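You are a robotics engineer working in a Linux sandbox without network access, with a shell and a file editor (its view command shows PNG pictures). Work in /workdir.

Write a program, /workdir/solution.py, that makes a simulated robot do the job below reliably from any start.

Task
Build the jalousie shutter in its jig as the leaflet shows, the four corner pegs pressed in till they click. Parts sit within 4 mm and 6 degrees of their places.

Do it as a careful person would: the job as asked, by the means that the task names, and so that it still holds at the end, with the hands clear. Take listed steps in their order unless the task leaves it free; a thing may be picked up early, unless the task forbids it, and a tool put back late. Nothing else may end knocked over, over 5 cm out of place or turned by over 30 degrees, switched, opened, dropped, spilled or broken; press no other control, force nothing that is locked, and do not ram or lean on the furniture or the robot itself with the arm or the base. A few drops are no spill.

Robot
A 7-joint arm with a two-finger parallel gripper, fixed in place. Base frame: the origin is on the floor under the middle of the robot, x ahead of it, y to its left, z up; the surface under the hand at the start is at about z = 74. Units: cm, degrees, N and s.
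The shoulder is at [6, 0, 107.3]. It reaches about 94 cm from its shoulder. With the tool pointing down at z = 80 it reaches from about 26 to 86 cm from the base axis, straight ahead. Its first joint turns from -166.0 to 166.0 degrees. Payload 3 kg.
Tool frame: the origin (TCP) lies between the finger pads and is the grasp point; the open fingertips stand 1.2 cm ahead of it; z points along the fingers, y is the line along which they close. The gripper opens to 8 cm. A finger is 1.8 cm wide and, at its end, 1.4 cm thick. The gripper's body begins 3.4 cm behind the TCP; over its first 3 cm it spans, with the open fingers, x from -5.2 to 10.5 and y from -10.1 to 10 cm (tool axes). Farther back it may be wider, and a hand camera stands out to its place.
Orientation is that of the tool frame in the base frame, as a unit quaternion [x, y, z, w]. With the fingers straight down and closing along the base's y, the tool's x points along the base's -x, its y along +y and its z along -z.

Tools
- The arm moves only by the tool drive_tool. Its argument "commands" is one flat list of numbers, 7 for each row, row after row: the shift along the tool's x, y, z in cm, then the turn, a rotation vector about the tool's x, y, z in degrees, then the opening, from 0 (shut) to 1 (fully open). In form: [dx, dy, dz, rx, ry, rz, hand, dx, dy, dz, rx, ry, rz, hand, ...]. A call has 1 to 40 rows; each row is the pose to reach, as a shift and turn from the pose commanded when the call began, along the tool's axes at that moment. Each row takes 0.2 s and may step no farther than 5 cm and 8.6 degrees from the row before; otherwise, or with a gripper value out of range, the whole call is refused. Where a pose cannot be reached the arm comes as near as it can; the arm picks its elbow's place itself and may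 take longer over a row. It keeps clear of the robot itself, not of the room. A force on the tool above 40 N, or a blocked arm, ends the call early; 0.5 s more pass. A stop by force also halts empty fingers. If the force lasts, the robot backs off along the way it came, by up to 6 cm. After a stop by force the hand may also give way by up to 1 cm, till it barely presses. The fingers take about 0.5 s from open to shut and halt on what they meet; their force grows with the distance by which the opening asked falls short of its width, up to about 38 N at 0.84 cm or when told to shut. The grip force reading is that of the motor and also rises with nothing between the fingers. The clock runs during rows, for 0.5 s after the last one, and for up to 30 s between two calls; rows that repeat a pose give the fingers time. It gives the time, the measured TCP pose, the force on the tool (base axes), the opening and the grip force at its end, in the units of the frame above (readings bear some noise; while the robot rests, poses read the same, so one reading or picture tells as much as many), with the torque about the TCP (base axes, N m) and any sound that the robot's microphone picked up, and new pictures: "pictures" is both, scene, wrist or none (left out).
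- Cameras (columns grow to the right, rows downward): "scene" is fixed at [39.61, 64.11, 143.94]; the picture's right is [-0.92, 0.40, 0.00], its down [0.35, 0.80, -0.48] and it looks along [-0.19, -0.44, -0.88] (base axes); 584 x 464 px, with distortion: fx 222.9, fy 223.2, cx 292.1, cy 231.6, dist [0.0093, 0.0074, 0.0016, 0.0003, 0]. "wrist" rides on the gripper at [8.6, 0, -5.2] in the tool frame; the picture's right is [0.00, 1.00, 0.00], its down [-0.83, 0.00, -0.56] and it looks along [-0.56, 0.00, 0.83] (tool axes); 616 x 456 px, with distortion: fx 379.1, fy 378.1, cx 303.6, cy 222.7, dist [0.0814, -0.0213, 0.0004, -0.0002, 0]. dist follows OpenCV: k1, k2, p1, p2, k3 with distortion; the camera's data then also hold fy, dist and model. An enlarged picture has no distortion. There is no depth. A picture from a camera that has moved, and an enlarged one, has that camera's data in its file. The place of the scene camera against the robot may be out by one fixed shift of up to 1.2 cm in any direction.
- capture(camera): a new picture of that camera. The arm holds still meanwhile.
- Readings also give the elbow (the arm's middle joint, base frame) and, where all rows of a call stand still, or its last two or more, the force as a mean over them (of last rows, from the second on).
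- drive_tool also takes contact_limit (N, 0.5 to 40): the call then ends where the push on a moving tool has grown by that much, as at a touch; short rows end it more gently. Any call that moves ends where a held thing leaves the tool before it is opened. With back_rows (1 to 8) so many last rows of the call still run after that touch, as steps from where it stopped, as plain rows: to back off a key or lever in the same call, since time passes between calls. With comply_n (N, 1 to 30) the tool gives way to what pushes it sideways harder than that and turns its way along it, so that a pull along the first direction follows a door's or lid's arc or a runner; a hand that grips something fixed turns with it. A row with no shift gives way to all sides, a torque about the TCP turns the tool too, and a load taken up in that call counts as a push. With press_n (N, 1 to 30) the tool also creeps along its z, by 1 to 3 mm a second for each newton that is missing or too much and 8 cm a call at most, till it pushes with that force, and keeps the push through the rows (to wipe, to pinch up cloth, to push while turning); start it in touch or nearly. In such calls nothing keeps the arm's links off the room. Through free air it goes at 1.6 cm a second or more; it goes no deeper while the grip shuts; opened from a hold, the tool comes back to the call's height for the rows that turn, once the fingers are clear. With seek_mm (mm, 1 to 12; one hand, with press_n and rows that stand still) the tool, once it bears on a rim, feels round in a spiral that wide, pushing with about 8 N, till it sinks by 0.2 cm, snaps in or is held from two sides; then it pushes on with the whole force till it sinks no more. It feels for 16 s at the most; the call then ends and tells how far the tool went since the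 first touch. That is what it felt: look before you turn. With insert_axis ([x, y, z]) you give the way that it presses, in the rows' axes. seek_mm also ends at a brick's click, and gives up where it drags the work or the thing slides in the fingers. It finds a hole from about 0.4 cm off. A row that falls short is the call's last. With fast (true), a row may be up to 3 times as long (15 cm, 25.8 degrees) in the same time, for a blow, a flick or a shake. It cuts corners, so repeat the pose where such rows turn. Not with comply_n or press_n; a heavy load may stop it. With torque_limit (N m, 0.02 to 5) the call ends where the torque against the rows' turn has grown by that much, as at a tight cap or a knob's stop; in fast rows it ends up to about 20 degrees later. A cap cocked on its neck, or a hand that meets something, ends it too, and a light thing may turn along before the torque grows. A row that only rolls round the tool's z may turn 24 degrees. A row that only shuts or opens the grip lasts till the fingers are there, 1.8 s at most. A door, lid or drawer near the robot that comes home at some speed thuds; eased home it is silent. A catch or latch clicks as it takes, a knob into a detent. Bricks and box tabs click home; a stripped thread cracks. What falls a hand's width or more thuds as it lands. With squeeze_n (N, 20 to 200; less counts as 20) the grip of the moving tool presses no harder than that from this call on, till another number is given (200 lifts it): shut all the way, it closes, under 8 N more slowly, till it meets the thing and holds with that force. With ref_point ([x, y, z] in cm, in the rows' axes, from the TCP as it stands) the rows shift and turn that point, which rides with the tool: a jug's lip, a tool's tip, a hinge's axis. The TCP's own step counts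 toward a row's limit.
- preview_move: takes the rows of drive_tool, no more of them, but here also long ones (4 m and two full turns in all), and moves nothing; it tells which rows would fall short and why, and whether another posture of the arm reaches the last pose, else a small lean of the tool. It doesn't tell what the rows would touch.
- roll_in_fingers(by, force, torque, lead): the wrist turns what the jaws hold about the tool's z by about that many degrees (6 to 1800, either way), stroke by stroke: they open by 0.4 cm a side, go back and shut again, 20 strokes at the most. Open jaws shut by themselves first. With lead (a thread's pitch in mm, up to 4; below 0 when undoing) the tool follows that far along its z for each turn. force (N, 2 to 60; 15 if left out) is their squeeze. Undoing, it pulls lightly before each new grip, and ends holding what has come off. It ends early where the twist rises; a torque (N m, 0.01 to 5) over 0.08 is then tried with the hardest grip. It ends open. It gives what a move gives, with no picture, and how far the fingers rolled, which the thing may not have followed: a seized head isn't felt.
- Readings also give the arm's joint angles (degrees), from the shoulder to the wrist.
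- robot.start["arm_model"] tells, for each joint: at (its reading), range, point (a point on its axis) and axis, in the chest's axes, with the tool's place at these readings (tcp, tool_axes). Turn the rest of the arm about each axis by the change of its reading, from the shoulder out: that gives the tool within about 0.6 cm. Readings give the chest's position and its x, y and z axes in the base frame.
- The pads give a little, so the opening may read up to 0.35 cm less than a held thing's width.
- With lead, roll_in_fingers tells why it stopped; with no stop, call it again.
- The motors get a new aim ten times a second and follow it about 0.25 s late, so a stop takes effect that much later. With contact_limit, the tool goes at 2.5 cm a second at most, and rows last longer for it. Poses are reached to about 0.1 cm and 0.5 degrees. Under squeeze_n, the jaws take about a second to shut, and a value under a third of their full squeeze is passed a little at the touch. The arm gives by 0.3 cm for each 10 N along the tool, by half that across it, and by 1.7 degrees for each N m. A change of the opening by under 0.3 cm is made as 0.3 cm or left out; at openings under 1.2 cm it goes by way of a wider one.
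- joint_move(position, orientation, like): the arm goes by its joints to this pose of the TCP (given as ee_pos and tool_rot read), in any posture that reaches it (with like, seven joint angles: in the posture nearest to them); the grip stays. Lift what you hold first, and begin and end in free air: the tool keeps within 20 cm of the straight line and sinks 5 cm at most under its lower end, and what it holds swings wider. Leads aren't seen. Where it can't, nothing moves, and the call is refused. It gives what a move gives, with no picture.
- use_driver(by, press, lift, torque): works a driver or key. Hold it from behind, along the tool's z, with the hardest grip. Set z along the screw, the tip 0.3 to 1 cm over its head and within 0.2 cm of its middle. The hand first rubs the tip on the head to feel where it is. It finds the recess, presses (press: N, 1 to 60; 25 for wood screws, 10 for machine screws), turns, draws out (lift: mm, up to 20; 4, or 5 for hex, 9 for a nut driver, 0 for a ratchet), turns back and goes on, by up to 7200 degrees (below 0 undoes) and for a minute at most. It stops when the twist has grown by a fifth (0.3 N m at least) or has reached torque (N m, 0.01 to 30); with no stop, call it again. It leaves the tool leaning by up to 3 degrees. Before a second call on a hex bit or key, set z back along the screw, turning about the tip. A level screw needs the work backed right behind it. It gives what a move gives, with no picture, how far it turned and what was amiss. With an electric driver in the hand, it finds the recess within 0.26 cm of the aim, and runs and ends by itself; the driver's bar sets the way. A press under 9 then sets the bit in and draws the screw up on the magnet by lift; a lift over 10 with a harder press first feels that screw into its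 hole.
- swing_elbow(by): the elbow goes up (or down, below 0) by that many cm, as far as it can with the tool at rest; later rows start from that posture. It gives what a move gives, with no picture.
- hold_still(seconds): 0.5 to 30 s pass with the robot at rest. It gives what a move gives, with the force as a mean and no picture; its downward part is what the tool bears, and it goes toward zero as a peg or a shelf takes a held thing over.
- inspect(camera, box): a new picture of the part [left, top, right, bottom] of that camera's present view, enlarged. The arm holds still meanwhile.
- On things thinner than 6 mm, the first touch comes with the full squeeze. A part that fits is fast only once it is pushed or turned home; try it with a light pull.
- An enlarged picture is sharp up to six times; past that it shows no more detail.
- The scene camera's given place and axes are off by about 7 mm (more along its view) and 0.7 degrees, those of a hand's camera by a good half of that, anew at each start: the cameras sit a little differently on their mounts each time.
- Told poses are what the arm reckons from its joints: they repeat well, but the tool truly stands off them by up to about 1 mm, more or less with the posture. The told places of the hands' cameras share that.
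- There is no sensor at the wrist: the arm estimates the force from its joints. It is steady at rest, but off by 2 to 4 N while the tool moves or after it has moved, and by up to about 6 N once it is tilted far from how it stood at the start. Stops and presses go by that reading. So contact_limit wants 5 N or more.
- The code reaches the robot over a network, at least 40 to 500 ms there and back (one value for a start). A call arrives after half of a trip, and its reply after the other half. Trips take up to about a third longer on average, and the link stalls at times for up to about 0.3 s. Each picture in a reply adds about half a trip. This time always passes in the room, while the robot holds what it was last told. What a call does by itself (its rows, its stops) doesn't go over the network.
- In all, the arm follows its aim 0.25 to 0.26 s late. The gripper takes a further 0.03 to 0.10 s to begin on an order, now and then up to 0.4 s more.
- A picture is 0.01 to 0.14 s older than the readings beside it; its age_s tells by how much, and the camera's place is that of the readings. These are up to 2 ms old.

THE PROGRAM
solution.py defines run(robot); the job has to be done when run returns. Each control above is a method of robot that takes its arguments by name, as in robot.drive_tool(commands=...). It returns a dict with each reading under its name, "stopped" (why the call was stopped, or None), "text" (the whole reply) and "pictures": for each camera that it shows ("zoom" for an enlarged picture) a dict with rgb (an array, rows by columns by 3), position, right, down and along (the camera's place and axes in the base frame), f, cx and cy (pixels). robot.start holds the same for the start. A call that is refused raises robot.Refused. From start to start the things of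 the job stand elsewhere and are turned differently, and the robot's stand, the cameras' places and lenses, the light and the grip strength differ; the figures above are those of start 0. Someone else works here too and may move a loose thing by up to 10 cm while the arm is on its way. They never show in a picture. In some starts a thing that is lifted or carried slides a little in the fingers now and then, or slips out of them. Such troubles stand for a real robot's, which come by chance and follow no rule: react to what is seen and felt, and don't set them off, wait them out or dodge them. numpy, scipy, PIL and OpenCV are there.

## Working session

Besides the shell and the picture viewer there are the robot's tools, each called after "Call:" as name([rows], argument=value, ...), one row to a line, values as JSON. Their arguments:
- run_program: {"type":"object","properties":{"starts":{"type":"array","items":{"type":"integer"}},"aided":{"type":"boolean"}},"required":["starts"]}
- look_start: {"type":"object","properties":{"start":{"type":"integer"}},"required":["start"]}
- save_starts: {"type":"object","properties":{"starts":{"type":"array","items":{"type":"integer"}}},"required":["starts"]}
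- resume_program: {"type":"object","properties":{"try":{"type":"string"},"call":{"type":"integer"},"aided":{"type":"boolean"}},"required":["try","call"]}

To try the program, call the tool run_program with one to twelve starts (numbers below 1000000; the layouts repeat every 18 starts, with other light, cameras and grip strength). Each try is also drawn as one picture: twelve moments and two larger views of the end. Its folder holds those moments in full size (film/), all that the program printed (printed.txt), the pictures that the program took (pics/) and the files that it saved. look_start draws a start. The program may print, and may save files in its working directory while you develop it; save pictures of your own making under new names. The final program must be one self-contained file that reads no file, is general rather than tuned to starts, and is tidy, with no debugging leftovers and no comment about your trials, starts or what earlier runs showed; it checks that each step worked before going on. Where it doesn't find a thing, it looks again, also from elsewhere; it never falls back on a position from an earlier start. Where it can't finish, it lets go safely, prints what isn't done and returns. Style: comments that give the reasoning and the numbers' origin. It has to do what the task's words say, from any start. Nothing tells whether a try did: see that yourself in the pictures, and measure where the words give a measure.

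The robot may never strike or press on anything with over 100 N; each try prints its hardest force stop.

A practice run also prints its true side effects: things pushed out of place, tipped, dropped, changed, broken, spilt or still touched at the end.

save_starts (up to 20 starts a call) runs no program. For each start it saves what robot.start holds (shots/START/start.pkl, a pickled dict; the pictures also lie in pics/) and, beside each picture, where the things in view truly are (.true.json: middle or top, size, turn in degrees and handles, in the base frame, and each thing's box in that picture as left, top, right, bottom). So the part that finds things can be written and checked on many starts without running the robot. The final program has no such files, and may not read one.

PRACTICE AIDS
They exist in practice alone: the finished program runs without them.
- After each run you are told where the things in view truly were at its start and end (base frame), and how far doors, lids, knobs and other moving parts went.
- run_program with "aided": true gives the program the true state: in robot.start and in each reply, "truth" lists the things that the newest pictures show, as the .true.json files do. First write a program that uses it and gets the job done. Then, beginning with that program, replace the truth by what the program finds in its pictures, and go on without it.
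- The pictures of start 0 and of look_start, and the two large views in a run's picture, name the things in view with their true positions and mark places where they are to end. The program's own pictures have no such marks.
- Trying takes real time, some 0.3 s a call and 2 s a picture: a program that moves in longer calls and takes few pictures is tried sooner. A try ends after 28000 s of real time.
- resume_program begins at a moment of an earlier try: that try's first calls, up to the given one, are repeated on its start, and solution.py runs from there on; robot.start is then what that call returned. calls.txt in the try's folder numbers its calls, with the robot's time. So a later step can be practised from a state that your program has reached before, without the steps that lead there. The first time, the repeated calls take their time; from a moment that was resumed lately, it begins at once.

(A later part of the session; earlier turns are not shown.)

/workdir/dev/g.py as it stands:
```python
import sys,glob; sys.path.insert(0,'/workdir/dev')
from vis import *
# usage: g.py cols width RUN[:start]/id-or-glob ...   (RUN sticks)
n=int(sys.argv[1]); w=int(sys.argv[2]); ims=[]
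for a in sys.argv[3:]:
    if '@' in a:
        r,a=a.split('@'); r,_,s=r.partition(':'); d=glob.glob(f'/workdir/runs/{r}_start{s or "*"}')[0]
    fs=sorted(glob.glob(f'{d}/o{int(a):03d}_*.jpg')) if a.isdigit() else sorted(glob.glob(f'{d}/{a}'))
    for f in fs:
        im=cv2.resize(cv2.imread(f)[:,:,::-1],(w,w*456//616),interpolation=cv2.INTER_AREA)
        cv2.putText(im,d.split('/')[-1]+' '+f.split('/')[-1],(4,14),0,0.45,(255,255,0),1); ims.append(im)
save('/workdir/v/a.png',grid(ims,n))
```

```bash
cd /workdir && sed -n 1600,1657p solution.py; python3 dev/g.py 5 360 '052:73906@pics/01[139]_wrist.png' 'pics/02[0-6]_wrist.png' 'pics/03[46]_wrist.png' 'pics/04[235]_wrist.png'
```

```text
        """Lays a long part between the posts."""
        arm, bench, hands = self.arm, self.bench, self.hands

        def places_for(shape):
            seats = self.open_seats(kind)
            if kind is STILE:
                return [seat for seat in seats if shape is SLOTTED[-np.sign(seat[1, 3])]]
            return [seats[0], seats[0] @ turn(z=180)]

        seat = self.fetch(kind, places_for)
        shape, home = arm.load.shape, bench.jig.pose @ seat
        inward, far = -seat[:3, 3] * (1, 1, 0) / norm(seat[:2, 3]), -np.sign(arm.load.pose[0, 0])
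        # It is first held inward and back from its seat, where the picture shows the corner beside it.
        back = -far * seat[:3, 0] * (shape.size[0] / 2 - abs(inv(arm.load.pose)[0, 3]) - 5)
        hands.carry(shift(*(6 * inward + back)) @ seat)
        if not any(self.enter(seat, *ENTRIES[kind], inward, end) for end in (far, -far, far)):
            raise Mishap(f'the {shape.name} does not go into its place')
        hands.release(shape.size[1] + 1.0)
        view = self.inspect(shape, seat, 13 + 0.7 * shape.size[0])
        pose = refine([view], shape, home, [0.3, 0.3, 0.3, 1, 1, 1], bench.fixed)
        if quality(view, shape, pose, bench.fixed) < LIKELY or not seated(shape, pose, home):
            raise Mishap(f'the {shape.name} does not lie in its place')
        bench.built.append(Thing(shape, refine([view], shape, home, [0.1, 0.1, 0.01, 0.01, 0.01, 0.3], bench.fixed)))

    def enter(self, seat, entry, ledge, inward, lead):
        """Brings the held long part into its seat, or else out again. Tells which.

        There is too little play to drop it straight in. So its end toward lead * x dips in first and
        slides to the end wall, the other end follows, and then it slides to the side walls and down.
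        """
        arm, hands, shape = self.arm, self.hands, self.arm.load.shape
        pivot = shift(lead * shape.size[0] / 2, 0, POST + 0.2 - entry - seat[2, 3])

        def place(lengthwise, outward, height, pitch):
            level = shift(*(-outward * inward)) @ seat @ shift(lead * lengthwise, 0, height)
            return level @ pivot @ turn(y=lead * pitch) @ inv(pivot)

        # The arm gives 0.15 for 10 N, so aiming 0.1 to 0.2 past a wall or ledge holds the part against it.
        wall, inside, pressed = 0.2, max(entry - 1.0, ledge - 0.25), ledge - 0.15
        stages = np.array([(-0.4, -0.4, entry + 0.6, 5), (-0.4, -0.4, inside, 5), (wall, -0.4, inside, 5),
                           (wall, -0.4, max(inside, pressed), 0), (0, -0.4, pressed, 0), (0, wall, pressed, 0),
                           (0, wall, max(ledge - 0.5, 0), 0), (0, 0.02, 0.1, 0), (0, 0.02, -0.05, 0)])
        hands.line_up(place(*stages[0]))
        rows = []
        for start, end in zip(stages, stages[1:]):
            count = int(norm((end - start) / (0.5, 0.5, 0.5, 1.2))) + 1
            rows += [hands.tool_for(place(*(start + (end - start) * min(1, k / count)))) for k in range(1, count + 2)]
        arm.drive(rows[:39] + rows[-1:], contact_limit=20, pictures='wrist')
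        for radius in (0.15, 0.3, None):
            _, seen = hands.measure(0.3)
            if seated(shape, seen, seat):
                return True
            if radius:
                arm.wiggle(hands.tool_for(seat), radius, 8, pictures='wrist')
        arm.move(raised(arm.aim, entry + 2.5), step=1.0, picture=True)
        hands.measure(1.0)
        return False
```

View /workdir/v/a.png

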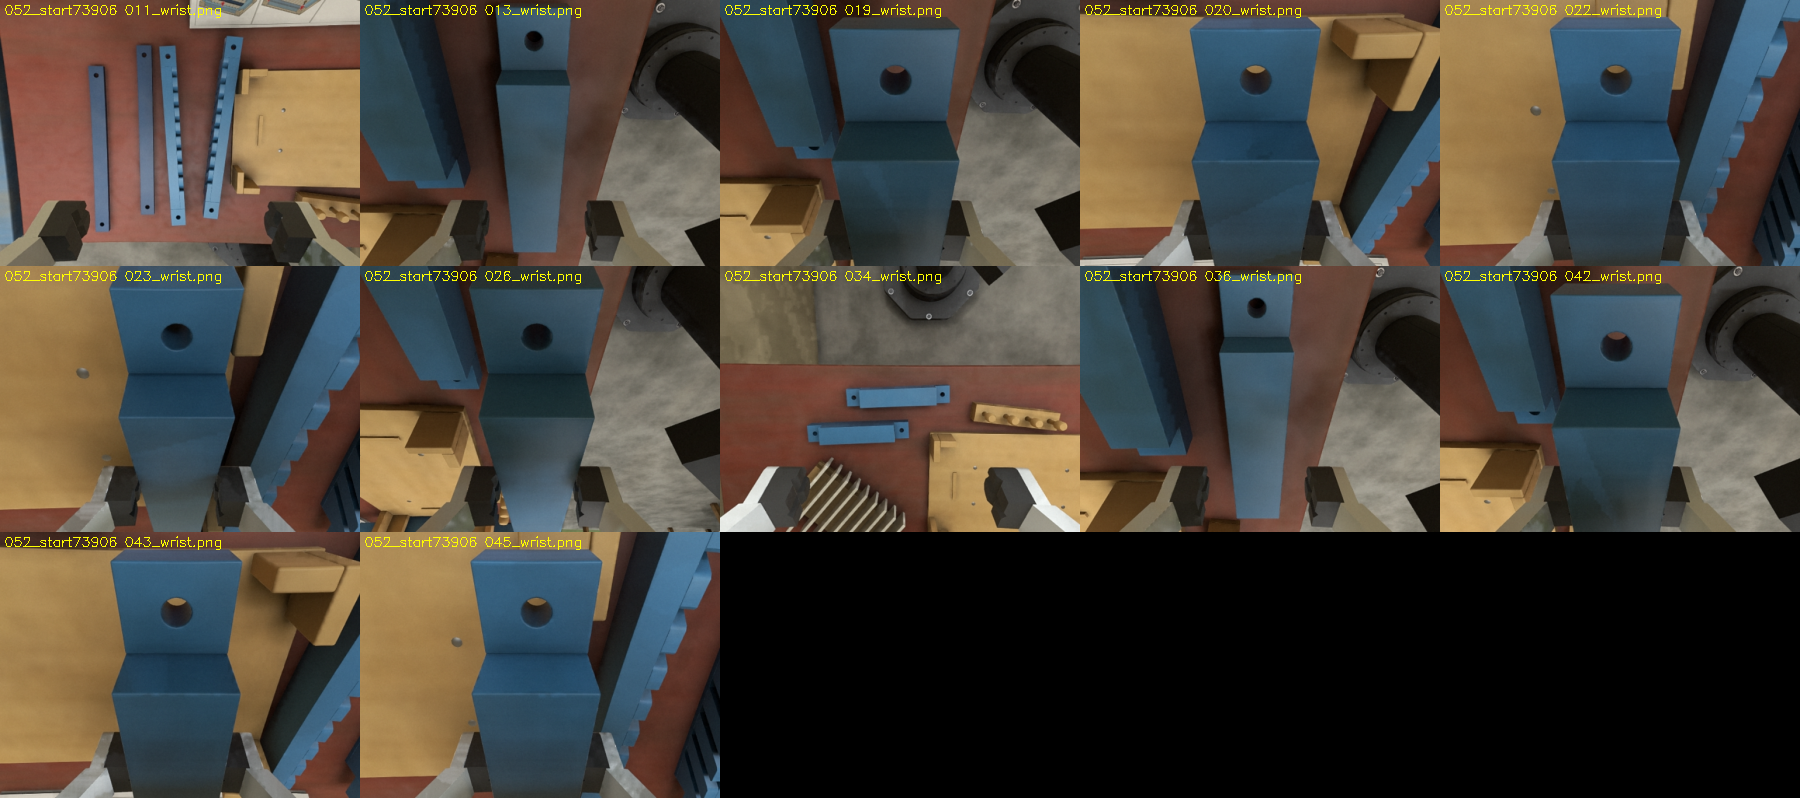

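```bash
cd /workdir && awk '/^class Hands/,/^class Builder/' solution.py | sed -n '1,400p' | grep -n "def " ; awk '/    def measure/,/    def release/' solution.py | head -150
```

```text
2:    def __init__(self, arm, bench):
9:    def tool_for(self, place):
13:    def cost(self, tool, opening, others):
23:    def plan(self, part, places, holder=None):
40:    def take(self, parts, places_for, holder=None):
54:        def backed_off(distance):
83:    def lift(self, part, grasp):
91:    def floor(self):
95:    def in_hand(self, view):
125:    def measure(self, doubt, least=0.0):
140:    def carry(self, place, least=0.4):
151:    def line_up(self, place):
161:    def release(self, opening):
165:    def lower(self, place):
172:    def set_down(self, place):
176:    def put_back(self):
179:    def poke(self, point, headings, leans=range(0, 25, 4)):
188:    def touch(self, tool, above):
194:    def scoop(self, slat, places):
211:        def cost(site, yaw, place):
234:    def drag(self, thing):
243:        def merit(step):
262:    def stand_up(self, part):
    def measure(self, doubt, least=0.0):
        """Measures the load and the work in one picture. Gives the view, and the load's place in the jig.

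        doubt: how much of the arm's own error may have changed since the last time.
        """
        arm, bench = self.arm, self.bench
        view = arm.view()
        view.pose, view.tool = inv(self.told) @ view.pose, inv(self.told) @ view.tool
        score = self.in_hand(view)
        held = Thing(arm.load.shape, view.tool @ arm.load.pose)
        self.told = self.told @ register(view, bench.fixed, [held], doubt=doubt)
        if score < least:
            raise Mishap(f'the {arm.load.shape.name} does not sit in the fingers as it should')
        return view, inv(bench.jig.pose) @ view.tool @ arm.load.pose

    def carry(self, place, least=0.4):
        """Brings the load over this place of the jig's frame."""
        arm, jig = self.arm, self.bench.jig.pose
        self.told = np.eye(4)
        goal = arm.over(self.tool_for(place), self.floor())
        # A long part is turned in front of the jig's middle, so that it swings clear of the leaflet.
        swings_wide = arm.load.shape.size[0] > 30 and place[1, 3] > -5
        vias = [shift(*(-(place[1, 3] + 6) * jig[:3, 1])) @ goal] if swings_wide else []
        arm.travel(goal, self.floor(), *vias, step=3.0, picture=True, exact=True)
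        self.measure(1.0, least)

    def line_up(self, place):
        """Brings the load to this place, from just above, till a picture shows it there. Gives that view."""
        for _ in range(3):
            self.arm.move(self.tool_for(place), step=1.5, exact=True, picture=True)
            view, seen = self.measure(0.5, 0.4)
            corners = self.arm.load.shape.corners
            if abs(apply(seen, corners) - apply(place, corners)).max() < 0.3:
                break
        return view

    def release(self, opening):
```

```bash
cd /workdir && ls runs/052_start561122/pics | grep wrist.png | tr '\n' ' ' | sed 's/_wrist.png//g' | cut -c330-; echo; grep -n "did not get round" -B32 -A3 solution.py
```

```text
85 186 187 190 191 196 197 198 199 203 205 211 213 217 218 219 220 224 225 229 230 231 235 243 244 248 249 251 254 262 263 268 269 270 273 281 282 287 288 289 294 304 305 

1279-        plans = {part: self.plan(part, places_for(part.shape), holder) for part in parts}
1280-        part = min(parts, key=lambda part: plans[part][0] + 0.3 * norm((part.pose - bench.jig.pose)[:3, 3]))
1281-        source, way = holder or part, plans[part][1:]
1282-        if not way:
1283-            self.drag(source)
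1284-            raise Mishap(f'the fingers could not get at the {name}')
1285-        grasp, width, play, place = way
1286-        if holder:
1287-            seat, left = inv(holder.pose) @ part.pose, bench.left_in(holder, part)
1288-            rest = [Thing(holder_shape(part.shape, left), holder.pose)]
1289-
1290-        def backed_off(distance):
1291-            return shift(*(distance * way_out(part.pose @ grasp))) @ part.pose @ grasp
1292-
1293-        arm.asked = width + 2 * play
1294-        distance = max(2.5, norm(arm.over(backed_off(0), bench.top + 0.6) - backed_off(0)))
1295-        arm.travel(backed_off(distance), bench.top + 2.3, exact=True, picture=True)
1296-        view = arm.view()
1297-        there = bench.track(source, view, bench.besides(source)) > LIKELY
1298-        if there and holder:
1299-            part.pose, rest[0].pose = holder.pose @ seat, holder.pose
1300-            # A peg hardly stands out from its block, so little is asked of the part itself.
1301-            there = bench.track(part, view, bench.besides(holder) + rest) > 0.3
1302-        if not there:
1303-            bench.lose(source)
1304-            raise Mishap(f'the {name} is no longer where it was')
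1305-        arm.move(backed_off(distance - 0.6), exact=True)
1306-        if arm.feel(backed_off(0), 6.0) > 0.25 or not -0.4 < arm.set_opening(0.0) - width < 0.3:
1307-            self.blocked.append(backed_off(0))
1308-            arm.set_opening(width + 2 * play)
1309-            arm.withdraw(distance)
1310-            bench.lose(source)
1311:            raise Mishap(f'the fingers did not get round the {name}')
1312-        bench.loose.remove(source)
1313-        if holder:
1314-            bench.seats[part.shape] = left
--
1436-        """
1437-        arm, jig, others = self.arm, self.bench.jig.pose, self.bench.obstacles(slat)
1438-        grasp, lean, stages = fingertips_at(shift(-0.8)), 28, []
1439-        for angle in (45, 45, 50, 56, 63, 72, 90):
1440-            # At this angle to the pads, the slat has its raised edge on one, 1.9 up, and its face at the other's tip.
1441-            sin, cos = np.sin(np.radians(angle)), np.cos(np.radians(angle))
1442-            grasped = (1.9 + 0.65 * cos) / sin
1443-            opening = grasped * cos + 0.65 * sin if stages else 4.4
1444-            tip = shift(-1.27, 0, FRAME - POST) @ turn(y=lean - angle) @ shift(3.8 - grasped, 0, 0.65) @ turn(y=angle)
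1445-            stages.append((opening, tip @ shift(opening / 2)))
1446-
1447-        def cost(site, yaw, place):
1448-            return (self.cost(jig @ site @ stages[0][1] @ turn(z=yaw) @ grasp, 4.4, others)
1449-                    + self.cost(jig @ place @ grasp, 1.0, others))
1450-
1451-        sites = [turn(z=yaw) @ shift(17.1, 0, POST) for yaw in (180, 0)]
1452-        site, yaw, place = min(itertools.product(sites, (90, -90), places), key=lambda way: cost(*way))
1453-        if cost(site, yaw, place) > 15:
1454-            raise Mishap('there is no room to scoop up the slat')
1455-        seesaw = site @ shift(0.6, 0, 0.3)
1456-        rests = [seesaw @ turn(z=way) @ turn(x=-slat.roll()) for way in (90, -90)]
1457-        self.set_down(self.take([slat], lambda shape: rests))
1458-        tools = [self.told @ jig @ site @ stage @ turn(z=yaw) @ grasp for _, stage in stages]
1459-        arm.asked = stages[0][0]
1460-        arm.travel(raised(tools[0], 3.0), self.bench.top + 0.5, exact=True)
1461-        if arm.feel(tools[0], 6.0) < 0.3:
1462-            for tool, (arm.asked, _) in zip(tools, stages):
1463-                arm.drive([tool] * 2)
1464-            if 0.3 < arm.set_opening(0.0) < 0.9:
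1465-                self.lift(Thing(SLAT, jig @ raised(seesaw, 1.6) @ turn(z=yaw)), raised(grasp, -0.4))
1466-                return place
1467-        self.release(stages[0][0])
1468:        raise Mishap('the fingers did not get round the slat')
1469-
1470-    def drag(self, thing):
1471-        """Slides a thing that the fingers can't get at into the open, with the shut fingertips on its top."""
```

```bash
cd /workdir && python3 dev/g.py 4 440 '052:561122@pics/20[35]_wrist.png' 'pics/21[137]_wrist.png' 'pics/22[459]_wrist.png'; python3 - <<'E'
L=[l.split() for l in open('/workdir/runs/052_start561122/calls.txt')]
L=[l for l in L if l[0].isdigit()]
t=[float(l[1]) for l in L]
print(' '.join(f'{l[0]}:{b-a:.1f}' for l,a,b in zip(L[1:],t,t[1:]) if 155<int(l[0])<190))
E
```

```text
156:4.3 157:1.7 158:3.1 159:7.5 160:3.5 161:6.4 162:2.3 163:1.8 164:3.5 165:2.6 166:6.1 167:2.4 168:4.0 169:1.6 170:1.3 171:2.4 172:3.5 173:4.8 174:2.3 175:4.4 176:1.6 177:3.2 178:8.0 179:3.6 180:6.3 181:1.7 182:1.8 183:3.5 184:5.1 185:2.3 186:3.0 187:1.5 188:2.8 189:5.1
```

View /workdir/v/a.png

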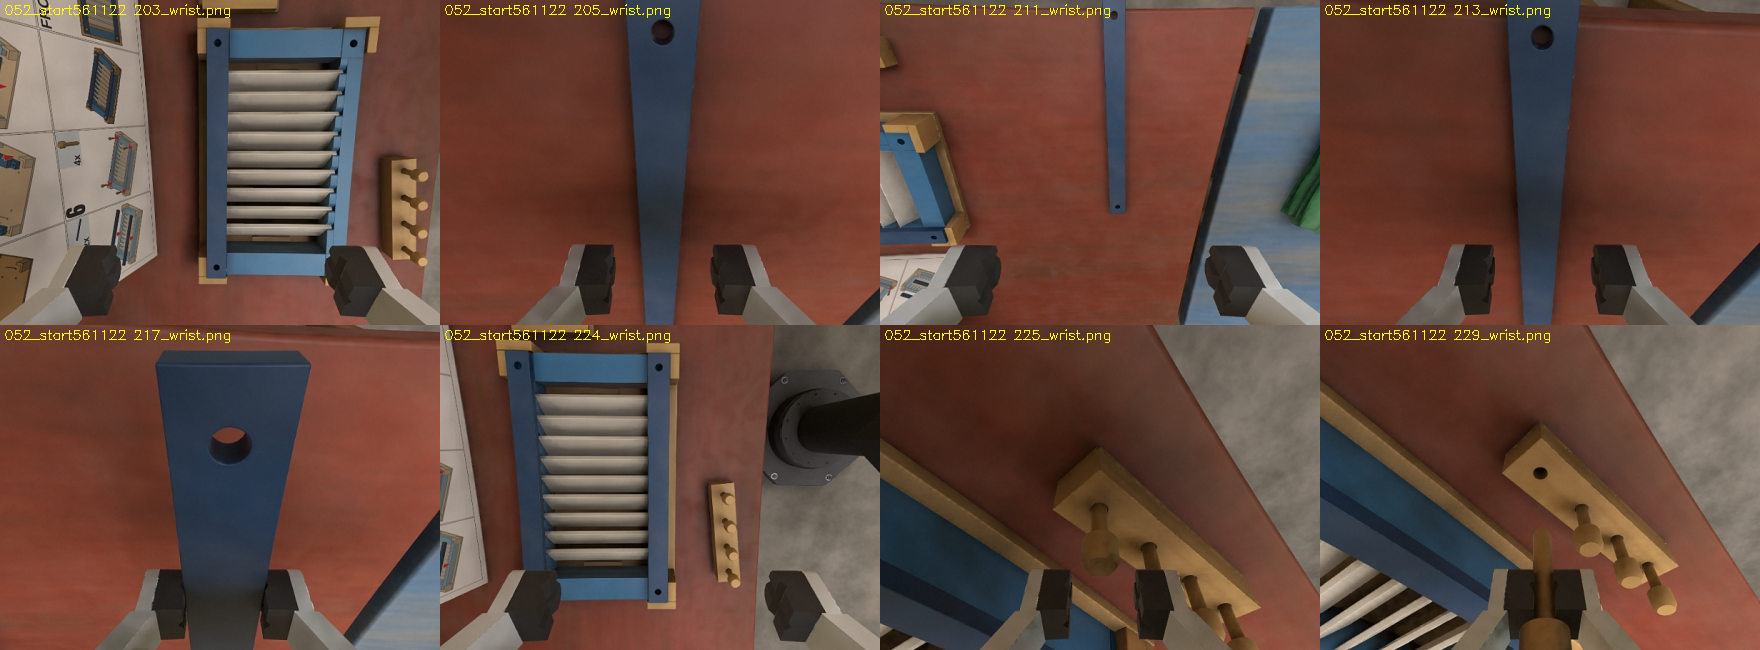

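```bash
cd /workdir && cat runs/0{49,50,51,52}_*/printed.txt | sort | uniq -c | sort -rn; echo "tries with slips: $(grep -l slipped runs/0{49,50,51,52}_*/printed.txt | wc -l)"; echo "slips: $(cat runs/0{49,50,51,52}_*/printed.txt | grep -c slipped)"; for d in runs/0{49,50,51,52}_*; do cmp -s solution.py $d/solution.py || echo "differs $d"; done; echo "-- leftovers:"; grep -n -i -E "dbg|debug|truth|open\(|pickle|imwrite|imread|trial|earlier|\bruns? [0-9]|\bstart [0-9]|TODO" solution.py; grep -n "print(" solution.py
```

```text
     30 The shutter is built and its four pegs are home.
      7 Looking again, as a rail slipped out of the fingers.
      5 Looking again, as a cover strip slipped out of the fingers.
      4 Looking again, as the stile is no longer where it was.
      3 Looking again, as the rail is no longer where it was.
      2 Looking again, as the slat does not go into its slots.
      1 Looking again, as the peg is no longer where it was.
      1 Looking again, as the fingers did not get round the cover strip.
      1 Looking again, as the arm refused a move (row 1 steps farther than a row can; nothing moved).
      1 Looking again, as a stile slipped out of the fingers.
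      1 Looking again, as a slat slipped out of the fingers.
tries with slips: 8
slips: 14
-- leftovers:
1812:                print(f'Looking again, as {mishap}.')
1864:        print(f'Giving up, as {mishap}.')
1866:    print('Not done: ' + '; '.join(undone) + '.' if undone else 'The shutter is built and its four pegs are home.')
```

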